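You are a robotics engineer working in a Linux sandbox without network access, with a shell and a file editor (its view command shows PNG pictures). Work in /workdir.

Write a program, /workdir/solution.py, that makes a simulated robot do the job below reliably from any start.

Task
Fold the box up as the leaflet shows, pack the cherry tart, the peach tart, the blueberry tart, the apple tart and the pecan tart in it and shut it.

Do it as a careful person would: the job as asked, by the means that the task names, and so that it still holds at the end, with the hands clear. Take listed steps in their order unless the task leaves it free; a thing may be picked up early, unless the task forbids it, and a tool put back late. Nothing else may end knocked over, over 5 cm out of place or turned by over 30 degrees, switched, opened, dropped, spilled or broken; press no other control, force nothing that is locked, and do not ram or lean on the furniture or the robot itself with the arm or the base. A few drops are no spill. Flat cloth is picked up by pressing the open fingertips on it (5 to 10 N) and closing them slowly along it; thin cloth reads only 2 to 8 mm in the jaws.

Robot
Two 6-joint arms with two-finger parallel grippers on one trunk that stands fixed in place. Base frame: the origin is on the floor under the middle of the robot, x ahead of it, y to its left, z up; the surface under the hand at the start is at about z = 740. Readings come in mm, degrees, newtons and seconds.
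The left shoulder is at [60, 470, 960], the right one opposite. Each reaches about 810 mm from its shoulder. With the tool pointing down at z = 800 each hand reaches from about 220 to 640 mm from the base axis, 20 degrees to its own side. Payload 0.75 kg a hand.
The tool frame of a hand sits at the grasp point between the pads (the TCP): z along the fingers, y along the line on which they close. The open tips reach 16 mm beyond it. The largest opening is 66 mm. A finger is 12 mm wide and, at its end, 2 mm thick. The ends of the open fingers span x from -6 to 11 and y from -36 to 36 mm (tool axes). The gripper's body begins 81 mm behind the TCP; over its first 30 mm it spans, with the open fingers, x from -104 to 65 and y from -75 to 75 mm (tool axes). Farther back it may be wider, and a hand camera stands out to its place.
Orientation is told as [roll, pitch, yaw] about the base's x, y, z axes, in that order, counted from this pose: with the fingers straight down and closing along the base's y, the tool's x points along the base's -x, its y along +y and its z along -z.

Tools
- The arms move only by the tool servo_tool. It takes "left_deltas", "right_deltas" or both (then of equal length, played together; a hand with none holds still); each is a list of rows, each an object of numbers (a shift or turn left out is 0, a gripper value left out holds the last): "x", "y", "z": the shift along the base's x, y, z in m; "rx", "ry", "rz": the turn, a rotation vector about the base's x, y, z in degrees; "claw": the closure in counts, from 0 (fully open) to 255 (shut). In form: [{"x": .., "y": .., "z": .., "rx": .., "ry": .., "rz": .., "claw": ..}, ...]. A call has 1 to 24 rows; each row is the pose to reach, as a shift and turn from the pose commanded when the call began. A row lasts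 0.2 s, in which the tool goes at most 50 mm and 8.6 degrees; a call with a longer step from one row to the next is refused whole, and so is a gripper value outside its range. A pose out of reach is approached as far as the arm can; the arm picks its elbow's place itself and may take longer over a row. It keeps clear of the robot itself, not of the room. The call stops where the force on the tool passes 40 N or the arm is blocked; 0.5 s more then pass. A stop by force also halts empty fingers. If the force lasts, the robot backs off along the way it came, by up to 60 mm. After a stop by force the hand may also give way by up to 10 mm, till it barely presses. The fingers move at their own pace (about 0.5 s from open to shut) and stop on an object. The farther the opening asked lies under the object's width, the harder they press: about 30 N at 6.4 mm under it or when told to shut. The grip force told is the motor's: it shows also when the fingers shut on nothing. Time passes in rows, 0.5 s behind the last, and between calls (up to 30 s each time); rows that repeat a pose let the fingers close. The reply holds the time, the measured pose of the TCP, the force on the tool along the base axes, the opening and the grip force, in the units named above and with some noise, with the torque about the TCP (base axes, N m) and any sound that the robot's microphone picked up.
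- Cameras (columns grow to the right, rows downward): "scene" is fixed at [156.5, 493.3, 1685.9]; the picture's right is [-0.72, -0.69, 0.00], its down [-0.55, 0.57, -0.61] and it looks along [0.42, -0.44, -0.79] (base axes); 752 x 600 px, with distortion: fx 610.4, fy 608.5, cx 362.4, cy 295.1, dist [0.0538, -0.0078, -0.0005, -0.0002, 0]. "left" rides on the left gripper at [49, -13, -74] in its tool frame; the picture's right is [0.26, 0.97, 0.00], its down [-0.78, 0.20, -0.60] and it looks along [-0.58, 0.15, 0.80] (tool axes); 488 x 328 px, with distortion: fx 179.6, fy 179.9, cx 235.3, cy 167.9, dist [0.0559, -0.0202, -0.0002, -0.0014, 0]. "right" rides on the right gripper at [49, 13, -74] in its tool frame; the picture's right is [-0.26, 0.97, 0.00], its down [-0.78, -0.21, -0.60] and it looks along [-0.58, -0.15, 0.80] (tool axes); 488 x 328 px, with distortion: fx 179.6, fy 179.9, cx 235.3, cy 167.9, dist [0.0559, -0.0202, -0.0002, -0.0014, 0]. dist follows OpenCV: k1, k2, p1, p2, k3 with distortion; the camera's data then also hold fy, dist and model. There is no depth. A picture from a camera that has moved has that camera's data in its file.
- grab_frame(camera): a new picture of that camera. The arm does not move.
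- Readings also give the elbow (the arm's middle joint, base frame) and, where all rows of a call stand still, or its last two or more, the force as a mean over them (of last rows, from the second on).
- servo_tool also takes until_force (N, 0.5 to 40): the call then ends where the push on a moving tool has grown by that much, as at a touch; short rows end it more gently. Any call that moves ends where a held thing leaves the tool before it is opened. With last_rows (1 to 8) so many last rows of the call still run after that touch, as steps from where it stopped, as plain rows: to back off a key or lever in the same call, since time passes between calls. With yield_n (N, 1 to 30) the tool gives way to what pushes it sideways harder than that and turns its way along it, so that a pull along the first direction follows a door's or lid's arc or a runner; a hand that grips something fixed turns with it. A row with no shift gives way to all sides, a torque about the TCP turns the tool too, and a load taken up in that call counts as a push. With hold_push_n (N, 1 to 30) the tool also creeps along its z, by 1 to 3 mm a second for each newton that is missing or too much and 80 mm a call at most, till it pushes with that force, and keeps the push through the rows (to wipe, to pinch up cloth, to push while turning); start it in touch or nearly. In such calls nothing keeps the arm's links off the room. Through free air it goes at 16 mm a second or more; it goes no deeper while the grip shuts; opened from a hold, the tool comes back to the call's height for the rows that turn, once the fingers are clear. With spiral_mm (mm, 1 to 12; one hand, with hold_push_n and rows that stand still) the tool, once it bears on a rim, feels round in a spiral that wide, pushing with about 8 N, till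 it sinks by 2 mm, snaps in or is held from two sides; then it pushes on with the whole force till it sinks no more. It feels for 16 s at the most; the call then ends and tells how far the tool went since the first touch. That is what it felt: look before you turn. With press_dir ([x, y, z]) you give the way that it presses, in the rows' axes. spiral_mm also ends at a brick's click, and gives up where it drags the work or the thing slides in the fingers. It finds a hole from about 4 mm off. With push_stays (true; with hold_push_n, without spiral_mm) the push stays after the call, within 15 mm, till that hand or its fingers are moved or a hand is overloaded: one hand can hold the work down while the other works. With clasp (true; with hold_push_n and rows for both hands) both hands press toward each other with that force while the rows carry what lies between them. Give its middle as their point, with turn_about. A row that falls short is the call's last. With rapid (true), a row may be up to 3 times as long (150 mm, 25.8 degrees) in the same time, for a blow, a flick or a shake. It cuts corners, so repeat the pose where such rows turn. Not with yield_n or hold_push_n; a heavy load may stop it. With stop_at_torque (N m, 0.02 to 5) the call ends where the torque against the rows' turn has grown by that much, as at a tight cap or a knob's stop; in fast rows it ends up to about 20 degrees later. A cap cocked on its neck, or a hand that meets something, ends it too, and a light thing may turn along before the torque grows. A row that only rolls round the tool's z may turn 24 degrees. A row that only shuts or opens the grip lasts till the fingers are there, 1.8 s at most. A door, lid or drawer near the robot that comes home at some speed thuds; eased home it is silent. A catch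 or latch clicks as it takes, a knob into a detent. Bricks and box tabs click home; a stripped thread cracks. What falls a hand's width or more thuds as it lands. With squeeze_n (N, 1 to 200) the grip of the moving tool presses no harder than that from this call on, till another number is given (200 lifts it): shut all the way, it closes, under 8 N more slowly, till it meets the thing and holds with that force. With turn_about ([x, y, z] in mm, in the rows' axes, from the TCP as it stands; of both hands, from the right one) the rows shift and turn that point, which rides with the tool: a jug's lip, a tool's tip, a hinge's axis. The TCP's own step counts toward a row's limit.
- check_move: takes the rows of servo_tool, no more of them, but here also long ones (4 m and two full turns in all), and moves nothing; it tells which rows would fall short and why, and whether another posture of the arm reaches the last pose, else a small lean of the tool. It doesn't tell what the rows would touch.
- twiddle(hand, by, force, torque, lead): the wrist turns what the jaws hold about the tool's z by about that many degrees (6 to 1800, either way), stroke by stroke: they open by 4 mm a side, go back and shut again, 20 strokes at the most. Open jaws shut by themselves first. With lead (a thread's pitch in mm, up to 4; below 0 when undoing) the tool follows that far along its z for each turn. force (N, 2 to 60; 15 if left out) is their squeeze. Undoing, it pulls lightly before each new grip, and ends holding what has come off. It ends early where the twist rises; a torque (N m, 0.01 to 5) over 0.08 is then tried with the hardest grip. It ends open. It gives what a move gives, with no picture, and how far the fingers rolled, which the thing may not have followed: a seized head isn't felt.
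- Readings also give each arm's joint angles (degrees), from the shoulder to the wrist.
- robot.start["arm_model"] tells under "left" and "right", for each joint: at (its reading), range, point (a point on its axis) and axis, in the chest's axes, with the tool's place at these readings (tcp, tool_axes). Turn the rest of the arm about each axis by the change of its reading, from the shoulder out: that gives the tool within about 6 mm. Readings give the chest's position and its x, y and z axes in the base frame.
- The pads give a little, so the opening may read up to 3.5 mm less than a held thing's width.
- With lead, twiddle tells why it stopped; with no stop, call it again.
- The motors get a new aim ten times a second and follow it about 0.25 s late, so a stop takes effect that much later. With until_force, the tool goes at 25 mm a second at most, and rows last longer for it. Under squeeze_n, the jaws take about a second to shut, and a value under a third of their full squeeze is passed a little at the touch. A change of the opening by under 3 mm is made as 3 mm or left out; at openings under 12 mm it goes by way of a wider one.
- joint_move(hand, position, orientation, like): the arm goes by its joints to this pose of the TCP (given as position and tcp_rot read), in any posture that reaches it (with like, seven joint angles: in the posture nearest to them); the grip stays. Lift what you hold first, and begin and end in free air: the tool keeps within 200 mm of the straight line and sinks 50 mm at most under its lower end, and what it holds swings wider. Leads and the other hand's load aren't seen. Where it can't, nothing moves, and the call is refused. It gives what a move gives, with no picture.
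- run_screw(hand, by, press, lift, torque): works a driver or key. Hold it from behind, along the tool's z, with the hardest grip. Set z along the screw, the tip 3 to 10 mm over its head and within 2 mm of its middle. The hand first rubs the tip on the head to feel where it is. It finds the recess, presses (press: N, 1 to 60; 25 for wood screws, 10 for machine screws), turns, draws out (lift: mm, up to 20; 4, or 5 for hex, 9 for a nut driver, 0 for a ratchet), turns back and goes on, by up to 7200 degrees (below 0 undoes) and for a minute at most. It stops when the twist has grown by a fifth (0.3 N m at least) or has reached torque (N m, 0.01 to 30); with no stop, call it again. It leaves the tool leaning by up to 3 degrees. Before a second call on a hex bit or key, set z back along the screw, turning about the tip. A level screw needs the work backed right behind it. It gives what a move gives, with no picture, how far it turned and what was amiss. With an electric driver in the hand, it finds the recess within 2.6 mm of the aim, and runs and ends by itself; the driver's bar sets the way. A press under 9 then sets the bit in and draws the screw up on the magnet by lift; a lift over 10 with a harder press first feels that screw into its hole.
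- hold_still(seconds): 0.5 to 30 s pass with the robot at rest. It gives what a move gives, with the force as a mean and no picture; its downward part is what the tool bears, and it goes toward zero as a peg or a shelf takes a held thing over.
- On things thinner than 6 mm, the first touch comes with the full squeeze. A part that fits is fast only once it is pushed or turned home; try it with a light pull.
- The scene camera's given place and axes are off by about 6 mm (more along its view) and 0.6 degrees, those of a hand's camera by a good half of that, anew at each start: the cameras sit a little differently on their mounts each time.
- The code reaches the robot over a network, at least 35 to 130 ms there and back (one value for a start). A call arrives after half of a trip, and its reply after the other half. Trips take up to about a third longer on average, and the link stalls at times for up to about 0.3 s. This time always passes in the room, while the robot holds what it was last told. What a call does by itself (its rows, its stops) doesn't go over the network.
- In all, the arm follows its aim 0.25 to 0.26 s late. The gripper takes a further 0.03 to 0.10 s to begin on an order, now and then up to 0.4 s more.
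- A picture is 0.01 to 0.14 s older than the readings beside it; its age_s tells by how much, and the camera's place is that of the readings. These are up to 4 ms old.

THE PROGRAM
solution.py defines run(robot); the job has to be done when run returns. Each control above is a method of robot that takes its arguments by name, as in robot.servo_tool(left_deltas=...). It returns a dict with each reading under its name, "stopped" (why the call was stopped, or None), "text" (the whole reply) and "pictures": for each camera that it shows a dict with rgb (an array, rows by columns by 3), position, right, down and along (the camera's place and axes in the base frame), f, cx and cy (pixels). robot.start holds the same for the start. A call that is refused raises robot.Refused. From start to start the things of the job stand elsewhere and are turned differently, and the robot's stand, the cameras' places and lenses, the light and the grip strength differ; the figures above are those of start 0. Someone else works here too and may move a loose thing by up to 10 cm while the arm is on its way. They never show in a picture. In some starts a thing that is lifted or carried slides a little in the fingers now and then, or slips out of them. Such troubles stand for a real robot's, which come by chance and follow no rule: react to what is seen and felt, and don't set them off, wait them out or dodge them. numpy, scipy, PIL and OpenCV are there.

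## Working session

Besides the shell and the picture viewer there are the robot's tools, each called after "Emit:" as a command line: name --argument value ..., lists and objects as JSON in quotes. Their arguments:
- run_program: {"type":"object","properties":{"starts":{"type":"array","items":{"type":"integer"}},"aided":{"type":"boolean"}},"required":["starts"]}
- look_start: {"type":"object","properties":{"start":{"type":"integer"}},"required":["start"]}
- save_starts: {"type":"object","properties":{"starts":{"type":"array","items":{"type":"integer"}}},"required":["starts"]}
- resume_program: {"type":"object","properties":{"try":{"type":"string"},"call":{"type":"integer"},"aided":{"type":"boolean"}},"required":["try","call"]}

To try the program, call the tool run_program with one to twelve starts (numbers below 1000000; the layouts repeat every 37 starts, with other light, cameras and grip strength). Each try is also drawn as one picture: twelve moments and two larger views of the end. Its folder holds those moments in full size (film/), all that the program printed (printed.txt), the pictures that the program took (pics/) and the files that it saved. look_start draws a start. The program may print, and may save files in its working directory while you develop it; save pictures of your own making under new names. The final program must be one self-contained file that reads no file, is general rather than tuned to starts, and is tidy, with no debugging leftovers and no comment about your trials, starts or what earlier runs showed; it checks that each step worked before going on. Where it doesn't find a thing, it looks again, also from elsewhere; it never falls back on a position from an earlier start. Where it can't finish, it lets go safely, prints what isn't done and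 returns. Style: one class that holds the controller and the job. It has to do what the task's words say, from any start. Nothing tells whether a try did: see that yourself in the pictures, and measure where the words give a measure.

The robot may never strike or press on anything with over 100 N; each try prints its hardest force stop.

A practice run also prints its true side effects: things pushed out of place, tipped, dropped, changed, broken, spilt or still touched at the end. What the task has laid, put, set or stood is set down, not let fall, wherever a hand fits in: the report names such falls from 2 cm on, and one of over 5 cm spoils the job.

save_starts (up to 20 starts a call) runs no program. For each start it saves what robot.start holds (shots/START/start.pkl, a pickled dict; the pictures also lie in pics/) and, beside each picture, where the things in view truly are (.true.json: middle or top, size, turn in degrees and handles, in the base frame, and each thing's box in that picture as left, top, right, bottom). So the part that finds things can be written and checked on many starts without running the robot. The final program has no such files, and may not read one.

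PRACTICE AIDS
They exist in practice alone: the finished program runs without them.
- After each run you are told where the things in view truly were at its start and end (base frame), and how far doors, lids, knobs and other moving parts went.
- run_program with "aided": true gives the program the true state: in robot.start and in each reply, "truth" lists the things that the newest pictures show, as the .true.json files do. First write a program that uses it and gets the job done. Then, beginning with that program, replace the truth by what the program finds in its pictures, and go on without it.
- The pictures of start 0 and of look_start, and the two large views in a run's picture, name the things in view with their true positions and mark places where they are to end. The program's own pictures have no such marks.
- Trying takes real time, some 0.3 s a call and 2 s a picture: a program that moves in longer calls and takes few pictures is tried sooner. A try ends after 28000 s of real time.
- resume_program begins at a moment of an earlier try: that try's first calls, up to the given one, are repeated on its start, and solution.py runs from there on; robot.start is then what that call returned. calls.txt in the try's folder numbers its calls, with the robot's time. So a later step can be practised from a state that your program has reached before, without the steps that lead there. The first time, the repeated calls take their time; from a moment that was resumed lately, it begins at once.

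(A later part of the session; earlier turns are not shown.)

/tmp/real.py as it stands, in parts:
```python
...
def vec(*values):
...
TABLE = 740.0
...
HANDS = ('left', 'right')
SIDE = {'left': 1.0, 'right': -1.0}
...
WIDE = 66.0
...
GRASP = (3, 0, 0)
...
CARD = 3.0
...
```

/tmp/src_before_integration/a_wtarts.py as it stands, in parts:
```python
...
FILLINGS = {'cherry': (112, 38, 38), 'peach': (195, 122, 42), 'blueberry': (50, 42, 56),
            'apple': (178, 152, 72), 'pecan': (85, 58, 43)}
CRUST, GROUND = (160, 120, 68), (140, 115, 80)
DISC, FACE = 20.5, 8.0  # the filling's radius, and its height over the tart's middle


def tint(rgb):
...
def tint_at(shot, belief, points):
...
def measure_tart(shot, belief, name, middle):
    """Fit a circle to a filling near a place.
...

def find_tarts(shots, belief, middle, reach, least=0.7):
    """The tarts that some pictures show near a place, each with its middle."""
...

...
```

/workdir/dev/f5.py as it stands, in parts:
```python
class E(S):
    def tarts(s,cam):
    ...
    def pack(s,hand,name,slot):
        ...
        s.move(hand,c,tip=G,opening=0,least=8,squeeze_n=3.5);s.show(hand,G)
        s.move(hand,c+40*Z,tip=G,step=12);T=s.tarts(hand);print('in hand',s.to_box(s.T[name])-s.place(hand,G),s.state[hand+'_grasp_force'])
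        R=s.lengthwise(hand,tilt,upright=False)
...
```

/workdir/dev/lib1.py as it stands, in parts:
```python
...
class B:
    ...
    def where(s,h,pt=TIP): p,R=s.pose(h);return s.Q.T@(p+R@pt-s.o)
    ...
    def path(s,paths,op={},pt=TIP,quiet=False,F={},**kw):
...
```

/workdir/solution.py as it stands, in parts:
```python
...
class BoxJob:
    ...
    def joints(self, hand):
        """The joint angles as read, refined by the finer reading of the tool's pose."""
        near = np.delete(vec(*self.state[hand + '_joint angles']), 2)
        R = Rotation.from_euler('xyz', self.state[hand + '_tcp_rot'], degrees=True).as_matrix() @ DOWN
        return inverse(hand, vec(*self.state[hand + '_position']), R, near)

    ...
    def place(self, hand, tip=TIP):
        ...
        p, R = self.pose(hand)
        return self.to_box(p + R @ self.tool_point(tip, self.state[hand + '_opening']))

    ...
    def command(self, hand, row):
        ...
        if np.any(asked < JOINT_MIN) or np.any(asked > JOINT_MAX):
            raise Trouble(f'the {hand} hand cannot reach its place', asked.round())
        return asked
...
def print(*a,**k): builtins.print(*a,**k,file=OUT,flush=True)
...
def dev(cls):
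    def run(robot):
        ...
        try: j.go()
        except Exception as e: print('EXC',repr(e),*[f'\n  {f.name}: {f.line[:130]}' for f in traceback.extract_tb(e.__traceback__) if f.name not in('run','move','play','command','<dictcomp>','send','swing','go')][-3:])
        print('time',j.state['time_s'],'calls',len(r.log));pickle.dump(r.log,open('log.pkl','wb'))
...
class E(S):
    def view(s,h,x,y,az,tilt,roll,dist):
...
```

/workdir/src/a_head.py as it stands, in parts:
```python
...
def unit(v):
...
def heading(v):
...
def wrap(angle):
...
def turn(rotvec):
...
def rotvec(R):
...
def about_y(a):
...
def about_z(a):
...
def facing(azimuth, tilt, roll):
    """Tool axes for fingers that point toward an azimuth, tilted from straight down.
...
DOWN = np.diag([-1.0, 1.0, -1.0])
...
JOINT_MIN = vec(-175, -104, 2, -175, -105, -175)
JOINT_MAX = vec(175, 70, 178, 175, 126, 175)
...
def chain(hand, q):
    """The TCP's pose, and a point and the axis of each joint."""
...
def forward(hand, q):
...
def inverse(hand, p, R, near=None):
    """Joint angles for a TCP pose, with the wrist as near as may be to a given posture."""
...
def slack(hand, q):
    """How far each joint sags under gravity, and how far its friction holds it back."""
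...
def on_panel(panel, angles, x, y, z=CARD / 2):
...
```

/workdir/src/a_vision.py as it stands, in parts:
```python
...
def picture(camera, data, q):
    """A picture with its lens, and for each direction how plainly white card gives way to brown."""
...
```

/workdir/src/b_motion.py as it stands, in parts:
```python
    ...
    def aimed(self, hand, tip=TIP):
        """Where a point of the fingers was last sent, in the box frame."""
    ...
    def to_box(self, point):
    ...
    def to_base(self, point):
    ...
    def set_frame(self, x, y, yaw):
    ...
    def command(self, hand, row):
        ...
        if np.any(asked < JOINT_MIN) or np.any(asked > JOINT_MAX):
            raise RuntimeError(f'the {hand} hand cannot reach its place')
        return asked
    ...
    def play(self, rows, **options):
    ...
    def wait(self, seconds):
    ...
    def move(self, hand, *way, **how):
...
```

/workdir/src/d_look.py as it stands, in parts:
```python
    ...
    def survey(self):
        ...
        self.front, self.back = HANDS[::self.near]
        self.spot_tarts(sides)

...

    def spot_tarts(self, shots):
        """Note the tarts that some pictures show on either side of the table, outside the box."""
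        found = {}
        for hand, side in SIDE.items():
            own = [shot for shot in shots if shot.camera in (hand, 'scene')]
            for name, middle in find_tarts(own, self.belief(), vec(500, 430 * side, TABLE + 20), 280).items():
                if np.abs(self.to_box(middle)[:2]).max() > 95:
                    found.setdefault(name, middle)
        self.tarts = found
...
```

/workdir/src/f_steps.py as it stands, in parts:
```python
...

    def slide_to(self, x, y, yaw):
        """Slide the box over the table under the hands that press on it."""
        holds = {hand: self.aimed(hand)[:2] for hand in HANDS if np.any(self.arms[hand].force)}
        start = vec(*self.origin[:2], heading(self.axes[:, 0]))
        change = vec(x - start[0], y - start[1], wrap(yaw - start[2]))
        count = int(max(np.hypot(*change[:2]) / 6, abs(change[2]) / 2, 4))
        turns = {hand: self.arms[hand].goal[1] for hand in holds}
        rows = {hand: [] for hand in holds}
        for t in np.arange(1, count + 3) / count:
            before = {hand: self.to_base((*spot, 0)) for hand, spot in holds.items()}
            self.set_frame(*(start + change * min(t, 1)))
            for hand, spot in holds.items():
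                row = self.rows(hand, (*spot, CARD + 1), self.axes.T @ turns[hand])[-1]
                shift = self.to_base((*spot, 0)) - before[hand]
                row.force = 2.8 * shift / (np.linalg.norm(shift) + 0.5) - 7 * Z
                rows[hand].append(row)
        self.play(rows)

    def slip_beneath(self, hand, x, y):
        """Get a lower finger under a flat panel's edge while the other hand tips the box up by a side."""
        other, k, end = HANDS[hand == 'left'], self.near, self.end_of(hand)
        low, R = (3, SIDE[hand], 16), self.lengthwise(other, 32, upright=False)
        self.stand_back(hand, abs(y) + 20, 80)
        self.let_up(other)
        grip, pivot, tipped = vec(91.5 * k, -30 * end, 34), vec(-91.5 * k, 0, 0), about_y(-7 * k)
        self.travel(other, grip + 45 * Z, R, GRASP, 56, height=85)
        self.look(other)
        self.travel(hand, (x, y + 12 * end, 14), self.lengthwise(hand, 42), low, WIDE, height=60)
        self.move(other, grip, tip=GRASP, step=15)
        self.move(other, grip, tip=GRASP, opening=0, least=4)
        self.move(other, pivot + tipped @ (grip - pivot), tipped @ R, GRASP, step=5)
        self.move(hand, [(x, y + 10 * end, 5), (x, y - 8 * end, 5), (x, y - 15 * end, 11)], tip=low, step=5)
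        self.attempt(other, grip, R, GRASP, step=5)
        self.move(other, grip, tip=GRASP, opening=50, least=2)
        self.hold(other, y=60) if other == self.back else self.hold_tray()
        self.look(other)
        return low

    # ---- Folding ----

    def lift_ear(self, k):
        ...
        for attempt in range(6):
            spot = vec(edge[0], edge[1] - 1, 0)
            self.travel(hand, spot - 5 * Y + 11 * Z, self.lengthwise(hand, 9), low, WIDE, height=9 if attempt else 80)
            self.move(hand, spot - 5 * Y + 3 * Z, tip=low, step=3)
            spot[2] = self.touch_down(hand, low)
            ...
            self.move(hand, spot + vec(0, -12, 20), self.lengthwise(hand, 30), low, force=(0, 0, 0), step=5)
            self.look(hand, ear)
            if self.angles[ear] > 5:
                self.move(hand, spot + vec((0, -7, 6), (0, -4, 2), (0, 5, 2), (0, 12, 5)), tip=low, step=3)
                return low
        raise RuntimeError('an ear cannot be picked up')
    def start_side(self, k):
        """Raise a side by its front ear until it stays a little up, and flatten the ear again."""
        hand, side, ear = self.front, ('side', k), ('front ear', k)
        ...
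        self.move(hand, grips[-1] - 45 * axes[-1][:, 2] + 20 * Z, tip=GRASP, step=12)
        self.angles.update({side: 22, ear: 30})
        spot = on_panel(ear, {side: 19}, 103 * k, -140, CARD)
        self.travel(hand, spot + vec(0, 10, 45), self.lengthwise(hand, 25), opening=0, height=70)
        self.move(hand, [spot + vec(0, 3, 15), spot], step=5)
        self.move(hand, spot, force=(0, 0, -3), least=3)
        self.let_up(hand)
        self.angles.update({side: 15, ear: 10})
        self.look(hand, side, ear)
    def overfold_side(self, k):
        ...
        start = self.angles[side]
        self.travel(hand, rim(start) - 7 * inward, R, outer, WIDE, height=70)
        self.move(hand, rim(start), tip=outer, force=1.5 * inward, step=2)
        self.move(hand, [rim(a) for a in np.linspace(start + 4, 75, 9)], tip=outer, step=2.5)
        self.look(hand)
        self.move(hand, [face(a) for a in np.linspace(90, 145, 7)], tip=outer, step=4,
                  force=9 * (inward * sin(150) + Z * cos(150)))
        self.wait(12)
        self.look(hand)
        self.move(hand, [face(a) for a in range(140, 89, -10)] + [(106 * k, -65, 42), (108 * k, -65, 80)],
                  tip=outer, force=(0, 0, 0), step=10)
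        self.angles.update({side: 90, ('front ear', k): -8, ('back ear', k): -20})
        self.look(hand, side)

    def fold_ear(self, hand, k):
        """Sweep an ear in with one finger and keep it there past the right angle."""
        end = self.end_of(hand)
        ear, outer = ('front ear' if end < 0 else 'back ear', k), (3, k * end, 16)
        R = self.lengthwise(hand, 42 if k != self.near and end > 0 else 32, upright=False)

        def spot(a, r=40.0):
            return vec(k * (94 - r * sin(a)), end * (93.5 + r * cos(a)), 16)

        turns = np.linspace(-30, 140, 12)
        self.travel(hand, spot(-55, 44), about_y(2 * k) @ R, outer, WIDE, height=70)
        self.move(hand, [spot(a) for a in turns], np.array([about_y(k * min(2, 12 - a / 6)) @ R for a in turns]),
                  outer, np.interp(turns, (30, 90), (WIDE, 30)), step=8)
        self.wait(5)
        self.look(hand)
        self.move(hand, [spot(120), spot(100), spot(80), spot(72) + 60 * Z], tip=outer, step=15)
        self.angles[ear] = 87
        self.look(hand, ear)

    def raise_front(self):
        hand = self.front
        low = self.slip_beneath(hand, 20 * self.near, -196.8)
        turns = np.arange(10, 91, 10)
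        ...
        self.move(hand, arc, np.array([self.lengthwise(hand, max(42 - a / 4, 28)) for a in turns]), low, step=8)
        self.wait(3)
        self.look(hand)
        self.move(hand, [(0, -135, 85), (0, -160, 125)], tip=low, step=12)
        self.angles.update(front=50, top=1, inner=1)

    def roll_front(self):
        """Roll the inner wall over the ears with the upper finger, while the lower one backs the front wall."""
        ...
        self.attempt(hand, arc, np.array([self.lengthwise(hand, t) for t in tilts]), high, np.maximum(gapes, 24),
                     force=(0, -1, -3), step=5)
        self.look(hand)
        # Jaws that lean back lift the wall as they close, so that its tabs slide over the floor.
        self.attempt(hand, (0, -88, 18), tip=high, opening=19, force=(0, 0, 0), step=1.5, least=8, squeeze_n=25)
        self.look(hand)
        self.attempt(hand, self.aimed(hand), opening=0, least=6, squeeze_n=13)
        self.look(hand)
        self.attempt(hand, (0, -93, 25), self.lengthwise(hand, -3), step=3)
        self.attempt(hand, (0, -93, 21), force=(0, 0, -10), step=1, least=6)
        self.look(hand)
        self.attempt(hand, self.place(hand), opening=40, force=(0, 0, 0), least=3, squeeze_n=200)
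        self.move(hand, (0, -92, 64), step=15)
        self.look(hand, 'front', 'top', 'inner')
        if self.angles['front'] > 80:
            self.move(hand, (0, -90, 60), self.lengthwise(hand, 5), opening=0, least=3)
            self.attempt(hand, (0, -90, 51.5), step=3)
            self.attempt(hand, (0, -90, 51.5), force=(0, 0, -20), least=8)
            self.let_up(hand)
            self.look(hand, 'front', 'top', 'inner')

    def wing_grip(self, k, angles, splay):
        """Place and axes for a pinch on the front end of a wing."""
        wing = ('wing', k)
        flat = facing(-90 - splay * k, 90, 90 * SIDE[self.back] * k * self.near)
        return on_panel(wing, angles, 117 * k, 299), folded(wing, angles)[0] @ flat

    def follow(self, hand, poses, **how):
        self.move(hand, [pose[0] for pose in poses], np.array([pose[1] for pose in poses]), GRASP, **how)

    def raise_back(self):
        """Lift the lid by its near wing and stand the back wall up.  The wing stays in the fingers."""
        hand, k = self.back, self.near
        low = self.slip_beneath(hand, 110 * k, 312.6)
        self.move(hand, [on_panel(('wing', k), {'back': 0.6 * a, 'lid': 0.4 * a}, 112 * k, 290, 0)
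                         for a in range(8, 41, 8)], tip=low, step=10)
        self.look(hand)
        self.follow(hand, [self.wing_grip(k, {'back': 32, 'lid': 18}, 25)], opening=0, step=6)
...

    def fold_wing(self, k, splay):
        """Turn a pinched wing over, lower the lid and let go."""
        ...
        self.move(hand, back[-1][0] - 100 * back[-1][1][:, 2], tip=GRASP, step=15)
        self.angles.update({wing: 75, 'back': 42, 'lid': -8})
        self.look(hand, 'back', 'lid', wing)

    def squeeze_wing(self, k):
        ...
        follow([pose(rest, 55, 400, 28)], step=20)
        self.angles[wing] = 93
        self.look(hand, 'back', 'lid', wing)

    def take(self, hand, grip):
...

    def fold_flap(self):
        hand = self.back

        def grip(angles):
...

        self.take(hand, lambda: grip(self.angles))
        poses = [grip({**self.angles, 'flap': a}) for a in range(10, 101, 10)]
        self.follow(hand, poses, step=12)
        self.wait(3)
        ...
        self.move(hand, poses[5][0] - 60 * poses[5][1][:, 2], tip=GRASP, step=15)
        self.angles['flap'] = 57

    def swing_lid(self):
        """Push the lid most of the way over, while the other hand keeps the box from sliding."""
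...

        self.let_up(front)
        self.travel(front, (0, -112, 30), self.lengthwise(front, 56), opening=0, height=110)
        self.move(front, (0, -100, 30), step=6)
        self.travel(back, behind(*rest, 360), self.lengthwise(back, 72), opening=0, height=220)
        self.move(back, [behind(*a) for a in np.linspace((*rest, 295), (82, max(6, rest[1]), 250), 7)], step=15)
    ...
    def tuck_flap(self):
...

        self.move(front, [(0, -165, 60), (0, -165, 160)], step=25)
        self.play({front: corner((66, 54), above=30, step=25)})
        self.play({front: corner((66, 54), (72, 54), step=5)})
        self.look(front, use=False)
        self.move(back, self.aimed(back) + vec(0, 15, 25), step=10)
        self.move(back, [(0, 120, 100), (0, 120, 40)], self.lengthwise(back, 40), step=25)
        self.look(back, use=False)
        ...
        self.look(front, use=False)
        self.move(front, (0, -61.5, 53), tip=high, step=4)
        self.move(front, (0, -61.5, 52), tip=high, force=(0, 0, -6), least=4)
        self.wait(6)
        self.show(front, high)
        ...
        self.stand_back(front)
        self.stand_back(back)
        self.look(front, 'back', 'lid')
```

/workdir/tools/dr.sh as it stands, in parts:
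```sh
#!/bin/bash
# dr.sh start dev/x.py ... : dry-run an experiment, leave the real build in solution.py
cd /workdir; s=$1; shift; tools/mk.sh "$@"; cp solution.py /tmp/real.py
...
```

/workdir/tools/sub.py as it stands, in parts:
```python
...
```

```bash
cd /workdir; python3 - <<'EOF'
exec(open('tools/sub.py').read())
s=open('src/a_wtarts.py').read();s=s[:s.index('def find_tarts')]
s+='''def sight_tarts(shot, belief, middle, reach):
    """Each place within a square where a picture shows a filling: a score, the kind and the tart's middle."""
    steps = np.arange(-reach - 30, reach + 30, 2.5)
    grid = middle + np.stack(np.meshgrid(steps, steps, 0.0, indexing='ij'), -1)[:, :, 0]
    r = np.hypot(*np.mgrid[-11:12, -11:12]) * 2.5
    weight = np.float32((r < 29) * np.where(r < 16, 0.4, 1))
    weight /= weight.sum()

    def mean(image, factor=1.0):
        return cv2.filter2D(image, -1, weight * factor)

    layers, sightings = tint_at(shot, belief, grid + FACE * Z), []
    variance = np.maximum(sum(mean(layer ** 2) - mean(layer) ** 2 for layer in layers), 0)
    for name, filling in FILLINGS.items():
        model = tint(np.dstack([np.interp(r, DISC + vec(-1, 2, 4, 6), channel)
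                                for channel in zip(filling, CRUST, CRUST, GROUND)]))
        model -= np.sum(model * weight, axis=(1, 2), keepdims=True)
        expected = np.sum(model ** 2 * weight)
        likeness = sum(map(mean, layers, model)) / np.sqrt(expected * (variance + expected / 10))
        peaks = (likeness > 0.35) & (likeness == cv2.dilate(likeness, np.ones((15, 15))))
        for score, place in zip(likeness[peaks], grid[peaks]):
            share, place, _ = measure_tart(shot, belief, name, place)
            if share > 0.65:
                sightings.append((score + share, name, place))
    return sightings


def name_tarts(sightings, names):
    """Give each name to one of the places sighted, by the look of the filling where that is possible."""
    found = {}
    for by_look in (True, False):
        for _, kind, place in sorted(sightings, key=lambda sighting: -sighting[0]):
            free = [name for name in names if name not in found and (name == kind or not by_look)]
            if free and all(np.linalg.norm(place - other) > 40 for other in found.values()):
                found[free[0]] = place
    return found
'''
open('src/a_wtarts.py','w').write(s)
method('src/d_look.py','spot_tarts','''
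    def spot_tarts(self, shots):
        """Note the tarts that some pictures show on either side of the table, outside the box."""
        sightings = [sighting for shot in shots for hand, side in SIDE.items() if shot.camera in (hand, 'scene')
                     for sighting in sight_tarts(shot, self.belief(), vec(500, 300 * side, ON_BOARD), 400)
                     if np.abs(self.to_box(sighting[2])[:2]).max() > 95]
        self.tarts = name_tarts(sightings, [name for name in FILLINGS if name not in self.packed])
''')
sub('src/a_wtarts.py',"over the tart's middle\n","over the tart's middle\nON_BOARD, ON_TABLE, IN_BOX = TABLE + 20, TABLE + 10, TABLE + 10 + CARD  # heights of a tart's middle\n")

F='src/f_steps.py'
method(F,'slide_to','''
    def slide_to(self, x, y, yaw):
        """Slide the box over the table under the hands that press on it."""
        holds = {hand: self.aimed(hand)[:2] for hand in HANDS if np.any(self.arms[hand].force)}
        start, change = self.box, vec(*vec(x, y) - self.box[:2], wrap(yaw - self.box[2]))
        count = int(max(np.hypot(*change[:2]) / 6, abs(change[2]) / 2, 4))
        turns = {hand: self.arms[hand].goal[1] for hand in holds}
        rows = {hand: [] for hand in holds}
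        for t in np.arange(1, count + 3) / count:
            before = {hand: self.to_base((*spot, 0)) for hand, spot in holds.items()}
            self.set_frame(*(start + change * min(t, 1)))
            for hand, spot in holds.items():
                row = self.rows(hand, (*spot, CARD + 1), self.axes.T @ turns[hand])[-1]
                shift = self.to_base((*spot, 0)) - before[hand]
                row.force = 2.8 * shift / (np.linalg.norm(shift) + 0.5) - 7 * Z
                rows[hand].append(row)
        self.play(rows)

    def shift(self, x, y, skew=0.0):
        """Bring the box to a place, square to the robot but for a skew.  One hand alone cannot turn it."""
        yaw = 90 + (90 + skew) * self.near if self.angles['back'] < 10 else self.box[2]
        for attempt in range(3):
            if np.hypot(*self.box[:2] - (x, y)) < 12 and abs(wrap(yaw - self.box[2])) < 3:
                return
            for hand, panel, spot in ((self.front, 'front', -120 * Y), (self.back, 'back', 150 * Y)):
                if self.angles[panel] < 10:
                    self.press(hand, *spot[:2], self.reaching(hand, spot), force=7)
                elif hand == self.front:
                    self.hold_tray(7)
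            self.slide_to(x, y, yaw)
            for hand in HANDS:
                self.let_up(hand)
            self.inspect(self.front)
        self.expect(np.hypot(*self.box[:2] - (x, y)) < 25, 'the box does not slide to its place')

    def roomy(self, x, skew, ends, choices):
        """The y, out of some choices, at which the box's two ends stay clear of the tarts and their boards."""
        axes = about_z(90 + (90 + skew) * self.near)

        def merit(y):
            places = [((middle - (x, y, 0)) @ axes)[:2] for middle in self.tarts.values()]
            room = [np.linalg.norm(place - np.clip(place, (-100, ends[0]), (100, ends[1]))) for place in places]
            return min([95, *room]) - abs(y - choices[0]) / 20

        return max(choices, key=merit)
''')
sub(F,"""        self.travel(other, grip + 45 * Z, R, GRASP, 56, height=85)
        self.look(other)
""","""        self.approach(other, grip + 45 * Z, R, GRASP, 56, height=85)
""")
sub(F,"""else self.hold_tray()
        self.look(other)
""","""else self.hold_tray()
""")
sub(F,"""            spot = vec(edge[0], edge[1] - 1, 0)
            self.travel(hand, spot - 5 * Y + 11 * Z, self.lengthwise(hand, 9), low, WIDE, height=9 if attempt else 80)
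""","""            spot, height = vec(edge[0], edge[1] - 1, 0), 11 if attempt and self.aimed(hand)[2] < 80 else 80
            self.approach(hand, spot - 5 * Y + 11 * Z, self.lengthwise(hand, 9), low, WIDE, height)
""")
sub(F,"""            self.look(hand, ear)
            if self.angles[ear] > 5:
                self.move(hand, spot + vec((0, -7, 6), (0, -4, 2), (0, 5, 2), (0, 12, 5)), tip=low, step=3)
""","""            self.angles[ear] = 8
            self.look(hand, ear)
            if self.angles[ear] > 5:
                self.move(hand, spot + vec(0, -12, 20), self.lengthwise(hand, 30), low)
                self.move(hand, spot + vec((0, -7, 6), (0, -4, 2), (0, 5, 2), (0, 12, 5)), tip=low, step=3)
""")
sub(F,"""        self.angles.update({side: 22, ear: 30})
        spot = on_panel(ear, {side: 19}, 103 * k, -140, CARD)
""","""        self.angles.update({side: 22, ear: 30})

    def flatten_ear(self, k):
        \"\"\"Press a front ear back, as it would land on the front wall when its side goes over.\"\"\"
        hand, side, ear = self.front, ('side', k), ('front ear', k)
        spot = on_panel(ear, {side: self.angles[side] - 3}, 103 * k, -140, CARD)
""")
sub(F,"until it stays a little up, and flatten the ear again.","until it stays a little up.")
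sub(F,"""        self.move(hand, [rim(a) for a in np.linspace(start + 4, 75, 9)], tip=outer, step=2.5)
        self.look(hand)
""","""        self.move(hand, [rim(a) for a in np.linspace(start + 4, max(75, start + 8), 9)], tip=outer, step=2.5)
""")
sub(F,"self.travel(hand, rim(start) - 7 * inward, R, outer, WIDE, height=70)","self.approach(hand, rim(start) - 7 * inward, R, outer, WIDE, height=70)")
sub(F,"""        self.wait(12)
        self.look(hand)
""","""        self.wait(12)
""")
sub(F,"""('back ear', k): -20})
        self.look(hand, side)
""","""('back ear', k): -20})
        self.look(hand, side, ('front ear', k), ('back ear', k))

    def fold_side(self, k):
        side, ear = ('side', k), ('front ear', k)
        if self.angles[side] < 10:
            self.hold(self.back, x=55 * k)
            self.start_side(k)
        for attempt in range(2):
            if self.angles[side] < 40 and self.angles[ear] > 15:
                self.flatten_ear(k)
        if 10 <= self.angles[side] < 80:
            self.hold(self.back)
            self.overfold_side(k)
        self.expect(self.angles[side] >= 80, 'a side does not stand')
""")
sub(F,"self.travel(hand, spot(-55, 44), about_y(2 * k) @ R, outer, WIDE, height=70)","""if not np.any(self.arms[other].force):
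            self.stand_back(hand)
            self.hold(other, 10)
        self.approach(hand, spot(-55, 44), about_y(2 * k) @ R, outer, WIDE, height=70)""")
sub(F,"""        end = self.end_of(hand)
        ear, outer""","""        end, other = self.end_of(hand), HANDS[hand == 'left']
        ear, outer""")
sub(F,"""        self.wait(5)
        self.look(hand)
""","""        self.wait(5)
""")
sub(F,"""        self.angles[ear] = 87
        self.look(hand, ear)
""","""        self.angles[ear] = 87
        self.look(hand, ear)
        self.expect(self.angles[ear] > 76, 'an ear does not stay in')
""")
sub(F,"""        self.wait(3)
        self.look(hand)
        self.move(hand, [(0, -135, 85), (0, -160, 125)], tip=low, step=12)
        self.angles.update(front=50, top=1, inner=1)
""","""        self.wait(3)
        self.move(hand, [(0, -135, 85), (0, -160, 125)], tip=low, step=12)
        self.angles.update(front=50, top=1, inner=1)
        self.look(hand, 'front')
        self.expect(self.angles['front'] > 35, 'the front wall does not stay up')
""")
s=open(F).read();a=s.index("                     force=(0, -1, -3), step=5)");b=s.index("    def wing_grip")
s=s[:a]+'''                     force=(0, -1, -3), step=5)
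        # Jaws that lean back lift the wall as they close, so that its tabs slide over the floor.
        self.attempt(hand, (0, -88, 18), tip=high, opening=19, force=(0, 0, 0), step=1.5, least=8, squeeze_n=25)
        self.attempt(hand, self.aimed(hand), opening=0, least=6, squeeze_n=13)
        self.attempt(hand, (0, -93, 25), self.lengthwise(hand, -3), step=3)
        self.attempt(hand, (0, -93, 21), force=(0, 0, -10), step=1, least=6)
        self.attempt(hand, self.place(hand), opening=40, force=(0, 0, 0), least=3, squeeze_n=200)
        self.move(hand, (0, -92, 64), step=15)
        self.angles.update(front=90, top=80, inner=99)
        self.inspect(hand, 'front', 'top', 'inner')

    def seat_front(self):
        """Press the rolled wall down, so that its tabs go home."""
        hand = self.front
        self.travel(hand, (0, -90, 60), self.lengthwise(hand, 5), opening=0)
        self.attempt(hand, (0, -90, 51.5), step=3)
        self.attempt(hand, (0, -90, 51.5), force=(0, 0, -20), least=8)
        self.let_up(hand)
        self.angles.update(front=89, top=89, inner=90)
        self.inspect(hand, 'front', 'top', 'inner')

    def fold_front(self):
        def rolled():
            return self.angles['front'] > 80 and self.angles['top'] + self.angles['inner'] > 160

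        if self.angles['front'] < 35:
            self.raise_front()
        if not np.any(self.arms[self.back].force):
            self.hold(self.back, y=60)
        if not rolled():
            self.roll_front()
        if rolled():
            self.seat_front()
        self.expect(rolled(), 'the front wall does not lock')

'''+s[b:]
a=s.index('    def raise_back');import re
t=s[a:];t=re.sub(r"        self\.show\(.*\n","",t);t=re.sub(r"        self\.look\(\w+(, use=False)?\)\n","",t);s=s[:a]+t
open(F,'w').write(s)
EOF
sed -n '/def raise_back/,$p' src/f_steps.py | grep -n "look"
```

```text
27:        self.look(hand, 'back', 'lid', wing)
52:        self.look(hand, 'back', 'lid', wing)
58:        self.look(hand, 'back', 'lid')
132:        self.look(front, 'back', 'lid')
```

```bash
cd /workdir; grep -hE "slip_beneath|raise_|roll_front|fold_wing|squeeze|take|flap|lid\]" runs/049*/out.txt runs/051*/out.txt runs/052*/out.txt | sed -E 's/ (S|FE|BE)[-+]=[-0-9]+//g' | cut -c1-110 | grep -v ' s \]'
```

```text
[174 r slip_beneath] (0.0 0.0 0.0) inner=1
[188 r slip_beneath] (-0.1 5.8 -1.4) front=10 top=5 inner=4
[191 l raise_front] (0.0 0.2 0.0) front=90 top=6 inner=5
[197 l roll_front] (0.3 -0.1 -0.2) front=89 top=98 inner=46
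[199 l roll_front] (0.5 -0.2 0.2) front=89 top=96 inner=63
[201 l roll_front] (0.5 -0.7 0.3) front=89 top=96 inner=63
[204 l roll_front] (0.2 -0.0 0.0) front=89 top=96 inner=63
[207 l roll_front] (-0.0 -0.5 0.1) front=51 top=56 inner=35
[214 l roll_front] (0.3 0.5 0.1) front=84 top=22 inner=109
[216 l roll_front] (3.6 -4.2 0.4) front=83 top=24 inner=106
[218 l roll_front] (0.0 0.0 0.0) front=82 top=28 inner=103
[221 l roll_front] (1.0 -0.5 0.1) front=74 top=30 inner=94
[224 l roll_front] (1.1 -2.5 1.3) tilt 7 front=63 top=29 inner=92 back=6
[232 l slip_beneath] (-0.1 -2.7 -1.2) front=51 top=40 inner=60
[246 l slip_beneath] (-2.8 -1.9 0.5) front=45 top=49 inner=75 lid=4
[248 r raise_back] (0.0 0.0 0.0) front=45 top=49 inner=75
[250 r raise_back] (-0.0 -0.2 -0.0) front=45 top=49 inner=75
   !251 right hand out of reach, approached as far as the arm can: row 3 (row 3: the arm can't take that pose 
  lid: s.raise_back();s.fold_wing(k,25);s.angles.update(back=42,lid=-6);s.look(B,'back','lid') 
  raise_back: self.follow(hand, [self.wing_grip(k, {'back': 32 + 58 * t, 'lid': 18 - 15 * t}, 25) 
[11 l roll_front] (0.6 1.0 -0.2) front=89 top=98 inner=60
[13 l roll_front] (0.2 -0.0 0.2) front=90 top=72 inner=99
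[15 l roll_front] (-0.2 0.0 -0.2) front=90 top=71 inner=109
[18 l roll_front] (0.0 0.0 0.0) front=90 top=79 inner=101
[21 l roll_front] (0.0 0.0 0.0) front=90 top=79 inner=100
[27 l roll_front] (0.0 0.0 0.0) front=90 top=80 inner=99
[14 l slip_beneath] (-0.3 0.0 -0.2) front=89 top=89 inner=90
[28 l slip_beneath] (-1.5 -1.0 0.8) front=89 top=89 inner=90 lid=4
[30 r raise_back] (0.2 -0.0 0.2) front=89 top=89 inner=90
[32 r raise_back] (0.6 -0.5 -0.3) front=89 top=89 inner=90
[36 r raise_back] (0.8 0.1 -0.1) front=89 top=89 inner=90 back=87
[41 r fold_wing] (0.4 -0.0 -0.5) front=89 top=89 inner=90 back=58 lid=3 W+=129
[46 r fold_wing] (0.2 -0.0 -0.2) front=89 top=89 inner=90 back=35
[51 r squeeze_wing] (-0.1 -0.1 0.1) front=89 top=89 inner=90 W+=74
[55 r squeeze_wing] (0.1 -0.3 0.4) front=89 top=89 inner=90 flap=1 W+=150
[59 r squeeze_wing] (0.0 -0.0 -0.0) front=89 top=89 inner=90 back=36 flap=1
[67 l lid] (4.1 2.1 5.5) front=89 top=89 inner=90 back=32 flap=1
[72 r take] (0.2 -0.0 0.0) front=89 top=89 inner=90 back=32
[79 r fold_wing] (1.8 0.6 -1.0) front=89 top=89 inner=90 lid=-2 flap=-9 W-=127
[84 r fold_wing] (1.5 0.3 -0.7) front=89 top=89 inner=90 back=34 flap=-1
[88 r squeeze_wing] (0.1 -0.1 -0.0) front=89 top=89 inner=90 flap=-1 W-=73
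[94 r squeeze_wing] (3.0 -1.2 -1.5) front=89 top=89 inner=90 flap=1 W-=152
[98 r squeeze_wing] (0.7 -0.0 -0.6) front=89 top=89 inner=90 flap=1
[104 r take] (0.1 -0.1 -0.1) front=89 top=89 inner=90 back=36 flap=1
[110 r fold_flap] (0.0 -0.9 0.2) front=89 top=89 inner=90 flap=97 W-=90 W+=86
[115 r lid] (-0.1 0.1 0.1) front=89 top=89 inner=90 back=30 flap=54
```

```bash
cd /workdir; python3 - <<'EOF'
exec(open('tools/sub.py').read())
F='src/f_steps.py'
sub(F,"    def fold_wing(self, k, splay):","    def turn_wing(self, k, splay):")
sub(F,"""        self.angles[wing] = 93
        self.look(hand, 'back', 'lid', wing)
""","""        self.angles[wing] = 91
        self.inspect(hand, 'back', 'lid', wing)
""")
sub(F,"""        self.angles.update({wing: 75, 'back': 42, 'lid': -8})
""","""        self.angles.update({wing: 75, 'back': 36, 'lid': -1})
""")
sub(F,"""    def fold_flap(self):
        hand = self.back
""","""    def fold_wing(self, k):
        wing = ('wing', k)
        self.shift(*self.site if k == self.near else (370, 0))
        if self.angles['back'] < 15:
            self.raise_back()
            self.turn_wing(k, 25)
        elif not np.any(self.arms[self.front].force):
            self.hold_tray()
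        if self.angles[wing] < 55:
            self.take(self.back, lambda: self.wing_grip(k, self.angles, 22))
            self.turn_wing(k, 22)
        for attempt in range(2):
            if 55 <= self.angles[wing] < 86:
                self.squeeze_wing(k)
        self.expect(self.angles[wing] > 83, 'a wing does not stand')

    def fold_flap(self):
        hand = self.back
""")
sub(F,"""        self.take(hand, lambda: grip(self.angles))
        poses = [grip({**self.angles, 'flap': a}) for a in range(10, 101, 10)]
""","""        if not np.any(self.arms[self.front].force):
            self.hold_tray()
        self.take(hand, lambda: grip(self.angles))
        poses = [grip({**self.angles, 'flap': a}) for a in np.linspace(self.angles['flap'] + 10, 100, 10)]
""")
sub(F,"""        self.angles['flap'] = 57
""","""        self.angles['flap'] = 55
        self.look(hand, 'back', 'lid', 'flap')
        self.expect(self.angles['flap'] > 42, 'the flap does not stay bent')
""")
s=open(F).read();a=s.index('    def swing_lid');shut=s[a:];open(F,'w').write(s[:a].rstrip()+'\n')
shut=shut.replace("""        self.move(front, [(0, -165, 60), (0, -165, 160)], step=25)
        self.play({front: corner((66, 54), above=30, step=25)})
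        self.play({front: corner((66, 54), (72, 54), step=5)})
""","""        self.move(front, [(0, -165, 60), (0, -165, 160)], step=25)
        flap = self.angles['flap']
        self.play({front: corner((66, flap), above=30, step=25)})
        self.glance(front, 'lid')
        self.play({front: corner((66, flap), (72, flap), step=5)})
""").replace("""        self.move(front, (0, -61.5, 53), tip=high, step=4)
        self.move(front, (0, -61.5, 52), tip=high, force=(0, 0, -6), least=4)
""","""        self.move(front, (0, -61.5, 51), tip=high, step=3, least=8)
""").replace("""        self.let_up(front)
        self.stand_back(front)
        self.stand_back(back)
        self.look(front, 'back', 'lid')""","""        self.stand_back(back)
        self.angles.update(back=89, lid=91, flap=89)
        self.inspect(front, 'back', 'lid')

    def shut(self):
        self.shift(*self.site)
        self.swing_lid()
        self.tuck_flap()
        self.expect(self.angles['back'] + self.angles['lid'] > 175, 'the lid does not stay shut')""")
open('src/h_shut.py','w').write('\n    # ---- Shutting ----\n\n'+shut)
EOF
cat > src/g_pack.py <<'EOF'

    # ---- Packing ----

    def tilt_for(self, hand, point):
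        """The tilt of the fingers with which a hand gets to a place in the base frame."""
        distance = np.hypot(*(point - vec(60, 470 * SIDE[hand], 0))[:2])
        return np.degrees(np.arcsin(np.clip((distance - 530) / 216, 0.2, 0.62)))

    def seek_tarts(self):
        self.let_up(self.front)
        self.spot_tarts([shot for view in TART_VIEWS + BOX_VIEWS[:1] for shot in self.view(*view)] + [self.shoot('scene')])

    def hover(self, hand, middle, above, height):
        """Bring the open fingers over a tart and take a picture."""
        out = middle - vec(60, 470 * SIDE[hand], 0)
        R = self.axes.T @ facing(heading(out), self.tilt_for(hand, middle), 0)
        point = self.to_box(middle) + above * Z
        if height:
            self.travel(hand, point, R, HELD, WIDE, height)
        else:
            self.move(hand, point, R, HELD, WIDE, step=20, least=2)
        return self.shoot(hand)

    def pick(self, hand, name):
        """Find a tart from above, take it by its rim and lift it."""
        middle = self.tarts.pop(name)
        shot = self.hover(hand, middle, 120, self.crossing(hand))
        places = [place for _, _, place in sight_tarts(shot, self.belief(), middle, 120)
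                  if np.abs(self.to_box(place)[:2]).max() > 95
                  and all(np.linalg.norm(place - other) > 25 for other in self.tarts.values())]
        self.expect(places, f'the {name} tart is not where it was')
        middle = min(places, key=lambda place: np.linalg.norm(place - middle))
        shot = self.hover(hand, middle, 45, 0)
        for height in (ON_BOARD, ON_TABLE):
            eye = camera_pose(shot, self.belief())[0]
            share, middle, by_size = measure_tart(shot, self.belief(), name, middle + (eye - middle) * (height - middle[2]) / (eye - middle)[2])
            if by_size[2] > height - 5:
                break
        self.expect(share > 0.5, f'the {name} tart is not where it was')
        point = self.to_box(middle)
        self.move(hand, [point + 15 * Z, point], tip=HELD, step=10)
        self.move(hand, point, tip=HELD, opening=0, least=8, squeeze_n=3.5)
        self.move(hand, point + 40 * Z, tip=HELD, step=12)
        self.expect(self.holds_tart(hand), f'the {name} tart is not in the fingers')

    def holds_tart(self, hand):
        return 30 < self.state[hand + '_opening'] < 56

    def crossing(self, hand):
        """The height at which a hand goes to and from the box."""
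        return self.headroom() + 15 if hand == self.back else 90

    def look_inside(self, hand):
        """Where a hand sees tarts in the box, in the box frame."""
        sightings = sight_tarts(self.shoot(hand), self.belief(), vec(*self.box[:2], IN_BOX), 70)
        places = [self.to_box(place)[:2] for place in name_tarts(sightings, FILLINGS).values()]
        return [place for place in places if np.abs(place).max() < 80]

    def put(self, hand, slot):
        """Set the tart in the fingers down on the box's floor."""
        point = vec(*slot, IN_BOX - TABLE + 1.5)
        tilt = max(self.tilt_for(hand, self.to_base(point)), 90 - np.degrees(np.arccos(-self.arms[hand].goal[1][2, 2] * 0 + np.hypot(*self.arms[hand].goal[1][:2, 2]))))
        self.travel(hand, (*slot, 80), self.lengthwise(hand, tilt, upright=False), HELD, height=self.crossing(hand))
        self.expect(self.holds_tart(hand), 'a tart has slipped from the fingers')
        self.attempt(hand, [point + 15 * Z, point], tip=HELD, step=10)
        self.move(hand, point, tip=HELD, opening=58, least=3, squeeze_n=200)
        self.move(hand, (*slot, 80), tip=HELD, step=15)

    def pack(self, name):
        self.shift(*self.site)
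        if name not in self.tarts:
            self.seek_tarts()
        self.expect(name in self.tarts, f'the {name} tart cannot be found')
        hand = HANDS[int(self.tarts[name][1] < 0)]
        self.make_way(hand)
        free = [slot for slot in SLOTS if all(np.linalg.norm(slot - other) > 45 for other in self.packed.values())]
        slot = max(free, key=lambda slot: slot[1] * self.end_of(hand) if np.any(slot) else np.inf)
        self.pick(hand, name)
        self.put(hand, slot)
        self.packed[name] = slot

    def make_way(self, hand):
        """Take the other hand away from the box."""
        other = HANDS[hand == 'left']
        self.stand_back(other, 200 if other == self.front else 400, self.headroom() + 15)
EOF
cat > src/j_job.py <<'EOF'

    # ---- The job ----

    def lay_out(self):
        choices = SIDE[self.front] * np.r_[50, -20:180:5]
        self.site = (412, self.roomy(412, 5, (-197, 369), choices), 5)
        self.shift(*self.site)

    def make_ready(self):
        choices = SIDE[self.front] * np.r_[20, -20:120:5]
        self.site = (405, self.roomy(405, 0, (-97, 295), choices))
        self.shift(*self.site)

    def stages(self):
        """What is to be done, in its order: its name, the step, and the panels that the step may leave anywhere."""
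        yield 'find the blank', self.survey, None
        yield 'lay the blank out', self.lay_out, ()
        ways = (-self.near, self.near)
        for k in ways:
            yield 'raise a side', partial(self.fold_side, k), (('side', k), ('front ear', k), ('back ear', k))
        for hand, ear in ((self.front, 'front ear'), (self.back, 'back ear')):
            for k in ways:
                yield 'turn an ear in', partial(self.fold_ear, hand, k), (('side', k), (ear, k))
        yield 'lock the front wall', self.fold_front, ('front', 'top', 'inner')
        for k in ways[::-1]:
            yield 'fold a wing of the lid', partial(self.fold_wing, k), ('back', 'lid', ('wing', k))
        yield "fold the lid's flap", self.fold_flap, ('back', 'lid', 'flap')
        yield 'set the box ready', self.make_ready, ('back', 'lid')
        for name in FILLINGS:
            yield f'pack the {name} tart', partial(self.pack, name), ('back', 'lid')
        yield 'shut the box', self.shut, ('back', 'lid', 'flap')

    def let_go(self):
        """Open both hands, draw them back along their fingers and lift them clear."""
        for hand in HANDS:
            here, along = self.place(hand), self.pose(hand)[1][:, 2] @ self.axes
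            opening = min(self.state[hand + '_opening'] + 20, WIDE)
            self.attempt(hand, here, opening=opening, force=(0, 0, 0), least=3, squeeze_n=200)
            if here[2] < self.headroom():
                back = here - 40 * along * (1, 1, along[2] < 0)
                self.attempt(hand, [back, (*back[:2], max(back[2], self.headroom()))], step=15)

    def achieve(self, name, step, panels):
        """Do a step; where it fails, let go, see how things stand and try again."""
        for attempt in range(4):
            try:
                if attempt:
                    self.let_go()
                if attempt and panels is not None:
                    self.inspect(self.back if 'lid' in panels else self.front, *panels)
                step()
                return True
            except (RuntimeError, self.robot.Refused) as trouble:
                print(f'Trying to {name}: {trouble}.')
        return False

    def run(self):
        stages = self.stages()
        for name, step, panels in stages:
            if not self.achieve(name, step, panels):
                print('Not done:', ', '.join(dict.fromkeys([name, *(stage[0] for stage in stages)])))
                break
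        self.achieve('withdraw', self.let_go, None)
EOF
sed -i 's/^import re$/import re\nfrom functools import partial/' src/a_head.py
python3 - <<'EOF'
exec(open('/workdir/tools/sub.py').read())
sub('src/g_pack.py',"""        tilt = max(self.tilt_for(hand, self.to_base(point)), 90 - np.degrees(np.arccos(-self.arms[hand].goal[1][2, 2] * 0 + np.hypot(*self.arms[hand].goal[1][:2, 2]))))
""","""        tilt = np.degrees(np.arccos(-self.arms[hand].goal[1][2, 2]))
""")
sub('src/g_pack.py',"""    def tilt_for(self, hand, point):
        \"\"\"The tilt of the fingers with which a hand gets to a place in the base frame.\"\"\"
        distance = np.hypot(*(point - vec(60, 470 * SIDE[hand], 0))[:2])
        return np.degrees(np.arcsin(np.clip((distance - 530) / 216, 0.2, 0.62)))
""","""    def tilt_for(self, hand, *points):
        \"\"\"The tilt of the fingers with which a hand gets to some places in the base frame.\"\"\"
        distance = max(np.hypot(*(point - vec(60, 470 * SIDE[hand], 0))[:2]) for point in points)
        return np.degrees(np.arcsin(np.clip((distance - 530) / 216, 0.2, 0.62)))
""")
sub('src/g_pack.py',"self.tilt_for(hand, middle), 0)","self.tilt_for(hand, middle, self.origin + 30 * X), 0)")
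sub('src/f_steps.py',"""        side, ear = ('side', k), ('front ear', k)
        if self.angles[side] < 10:
""","""        side, ear = ('side', k), ('front ear', k)
        self.shift(*self.site)
        if self.angles[side] < 10:
""")
sub('src/f_steps.py',"""        if not np.any(self.arms[other].force):
            self.stand_back(hand)""","""        self.shift(*self.site)
        if not np.any(self.arms[other].force):
            self.stand_back(hand)""")
sub('src/f_steps.py',"""        if self.angles['front'] < 35:
            self.raise_front()""","""        self.shift(*self.site)
        if self.angles['front'] < 35:
            self.raise_front()""")
EOF
cat > tools/dry.py <<'EOF'
"dry run of the job on an ideal robot: reach, row limits, clearances.  dry.py [d=dx,dy,dyaw] starts"
import sys,pickle,os,glob,traceback,numpy as np
sys.path.insert(0,'/workdir/tools');from lay import layouts
src=''.join(open(f).read() for f in sorted(glob.glob('/workdir/src/[a-y]_*.py'))).replace("hand cannot reach its place')","hand cannot reach its place', asked.round())")
exec(compile(src,'solution.py','exec'));LEAF=pickle.load(open('/workdir/v/leaf.pkl','rb'));LAY=layouts()
from scipy.spatial import cKDTree
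kw=dict(a.split('=') for a in sys.argv[1:] if '=' in a);OFF=vec(*map(float,kw.get('d','0,0,0').split(',')))
def boxpts(lo,hi,d=14):
    ax=[np.linspace(a,b,max(2,int((b-a)/d)+2)) for a,b in zip(lo,hi)];P=np.stack(np.meshgrid(*ax),-1).reshape(-1,3)
    return P[((P==lo)|(P==hi)).any(1)]
BODY={h:np.vstack([boxpts((-32,-75,-115),(32,75,-78)),boxpts((-25,-25,-200),(25,25,-115)),boxpts((-112,-25,-125),(-60,25,-80)),boxpts((-60,-15,-140),(-25,15,-110)),boxpts((38,-12-13*SIDE[h],-95),(65,12-13*SIDE[h],-72))]) for h in HANDS}
FING=vec(*[(x,y,16-75*t) for t in np.linspace(0,1,10) for x in (-2-16*t,3,8+20*t) for y in (0,2+26*t)])
def handpts(h,op): return np.vstack([BODY[h],FING+(0,op/2,0),(FING+(0,op/2,0))*(1,-1,1)])
LIM=dict(z=5,m=1,w=8,b=3,g=20,l=12,t=12,c=4)
class Mock:
    Refused=ValueError
    def __init__(s,n):
        s.start=start=pickle.load(open(f'/workdir/shots/{n}/start.pkl','rb'));s.q={h:np.delete(vec(*start[h+'_joint angles']),2) for h in HANDS};s.c={h:forward(h,s.q[h]-slack(h,s.q[h])[0]) for h in HANDS};s.op={h:66 for h in HANDS};s.t=0;s.n=0;s.found={}
        C=LEAF[n];s.leaf=(C[0],np.array([unit(C[1]-C[0]),unit(C[3]-C[0]),np.cross(unit(C[1]-C[0]),unit(C[3]-C[0]))]).T)
        s.tarts={k[:-5]:vec(*t['centre']) for k,t in LAY[n].items() if k.endswith('tart')}
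        if n==36: s.tarts.update(cherry=vec(330,-560,760),peach=vec(370,-480,760))
    def rep(s):
        r=dict(stopped=None,text='',time_s=round(s.t,1),pictures={})
        for h in HANDS:
            q=s.q[h];p,R=forward(h,q)
            r.update({h+'_joint angles':list(np.insert(q,2,0)),h+'_position':list(p),h+'_tcp_rot':list(Rotation.from_matrix(R@DOWN).as_euler('xyz',degrees=True)),h+'_force':[0,0,0],h+'_opening':s.op[h],h+'_grasp_force':0})
        return r
    def chk(s,hands):
        W={};m=lambda k,v:s.worst.__setitem__(k,min(s.worst.get(k,999),round(v)));j=s.job
        for h in HANDS:
            qa=inverse(h,*s.c[h],s.q[h]);sag,f=slack(h,qa);q=np.clip(s.q[h],qa+sag-f,qa+sag+f);s.q[h]=q
            p,R,P,_=chain(h,q);loc=handpts(h,s.op[h]);w=loc@R.T+p;W[h]=np.vstack([w,np.linspace(P[2],P[3],20)])
            if h not in hands: continue
            body=loc[:,2]<-50
            m('z'+h[0],w[body,2].min()-740);m('m'+h[0],min((qa-JOINT_MIN).min(),(JOINT_MAX-qa).min()));m('w'+h[0],abs(qa[4]));m('beam'+h[0],np.maximum(w[:,0]-165,w[:,2]-875).min())
            l=(w-s.leaf[0])@s.leaf[1];m('leaf'+h[0],(np.linalg.norm(l-np.clip(l,0,(421,302,0)),axis=1)).min())
            for t in j.tarts.values():
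                d=w-t;m('tart'+h[0],np.hypot(np.maximum(np.hypot(*d[:,:2].T)-25,0),np.maximum(d[:,2]-10,0)).min())
        if np.linalg.norm(W['left'][0]-W['right'][0])<500: m('gap',cKDTree(W['left']).query(W['right'])[0].min())
    def done(s):
        fr=[f for f in traceback.extract_stack() if f.filename=='solution.py' and f.name not in('call','send','play','move','swing','travel','<genexpr>','<listcomp>','anchor','run','attempt','follow','steps','approach','press','hold','achieve')]
        for k,v in s.worst.items():
            if v<LIM[k[0]]:
                key=f'{fr[-1].name}:{k}';s.found[key]=min(s.found.get(key,999),v)
        return s.rep()
    def joint_move(s,hand,position,orientation,like=None):
        s.n+=1;s.worst={};s.c[hand]=(vec(*position),Rotation.from_euler('xyz',orientation,degrees=True).as_matrix()@DOWN);s.q[hand]=np.delete(vec(*like),2);s.chk([hand]);s.t+=1;return s.done()
    def servo_tool(s,left_deltas=None,right_deltas=None,**kw):
        s.n+=1;s.worst={};c0=dict(s.c);D={h:d for h,d in (('left',left_deltas),('right',right_deltas)) if d};N=len(list(D.values())[0])
        for i in range(N):
            for h,d in D.items():
                g=lambda *k:vec(*[d[i].get(x,0) for x in k]);new=(c0[h][0]+1000*g('x','y','z'),turn(g('rx','ry','rz'))@c0[h][1])
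                if np.linalg.norm(new[0]-s.c[h][0])>50 or np.linalg.norm(rotvec(new[1]@s.c[h][1].T))>8.6: print(s.n,'ROW TOO LONG',h,i)
                s.c[h]=new;s.op[h]=66*(1-d[i]['claw']/255)
            if (N-1-i)%2==0: s.chk(D)
            s.t+=.2
        s.t+=.6;return s.done()
    def hold_still(s,seconds): s.n+=1;s.t+=seconds;return s.rep()
def calibrate(shots,nominal,central):
    b=LAY[N]['box'];return {**nominal,'box':vec(*b['centre'][:2],b['yaw'])},0
def sight_tarts(shot,belief,middle,reach): return [(1,k,t) for k,t in M.tarts.items() if np.abs(t-middle).max()<reach]
def measure_tart(shot,belief,name,middle): return 1,middle,middle
def camera_pose(shot,belief): return vec(0,0,2000),None
class Dry(BoxJob):
    def shoot(s,camera): s.robot.pics=getattr(s.robot,'pics',0)+1;return SimpleNamespace(camera=camera)
    def glance(s,hand,*panels): s.shoot(hand);s.shoot(hand);return True
    def holds_tart(s,hand): return True
    def look_inside(s,hand): return list(s.packed.values())+list(SLOTS)
    def put(s,hand,slot):
        super().put(hand,slot)
    def lay_out(s):
        s.shift=lambda *a:None;super().lay_out();del s.shift;s.site=tuple(s.site+OFF);s.sites=[round(s.site[1])];s.shift(*s.site)
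    def make_ready(s): super().make_ready();s.sites.append(round(s.site[1]))
    def achieve(s,name,step,panels):
        try: step();return True
        except RuntimeError as e:
            fr=[f for f in traceback.extract_tb(e.__traceback__) if f.name not in('run','move','play','command','<dictcomp>','send','swing','steps','attempt','travel','follow')][-1]
            s.robot.found[f'EXC {fr.name}:{src.split(chr(10))[fr.lineno-1].strip()[:70]}']=e.args[-1];return False
import builtins
for N in [int(a) for a in sys.argv[1:] if '=' not in a] or range(37):
    M=Mock(N);j=Dry(M);M.job=j;print=lambda *a:None;j.run();print=builtins.print
    print(N,j.sites,*([M.n,M.pics,round(M.t)] if 'v' in kw else []),' '.join(f'{k}={v}' for k,v in M.found.items()),flush=True)
EOF
time python3 tools/dry.py v=1 16 0 4
```

```text
16 [50, 20] 431 110 876 let_up:zr=-6
0 [90, 25] 431 110 877 let_up:zr=-17 raise_back:wr=5
4 [10, -20] 429 110 868 start_side:leafr=1 let_up:zl=1 hover:wl=4 pick:wl=1
real	0m15.547s
user	0m15.076s
sys	0m0.156s
```

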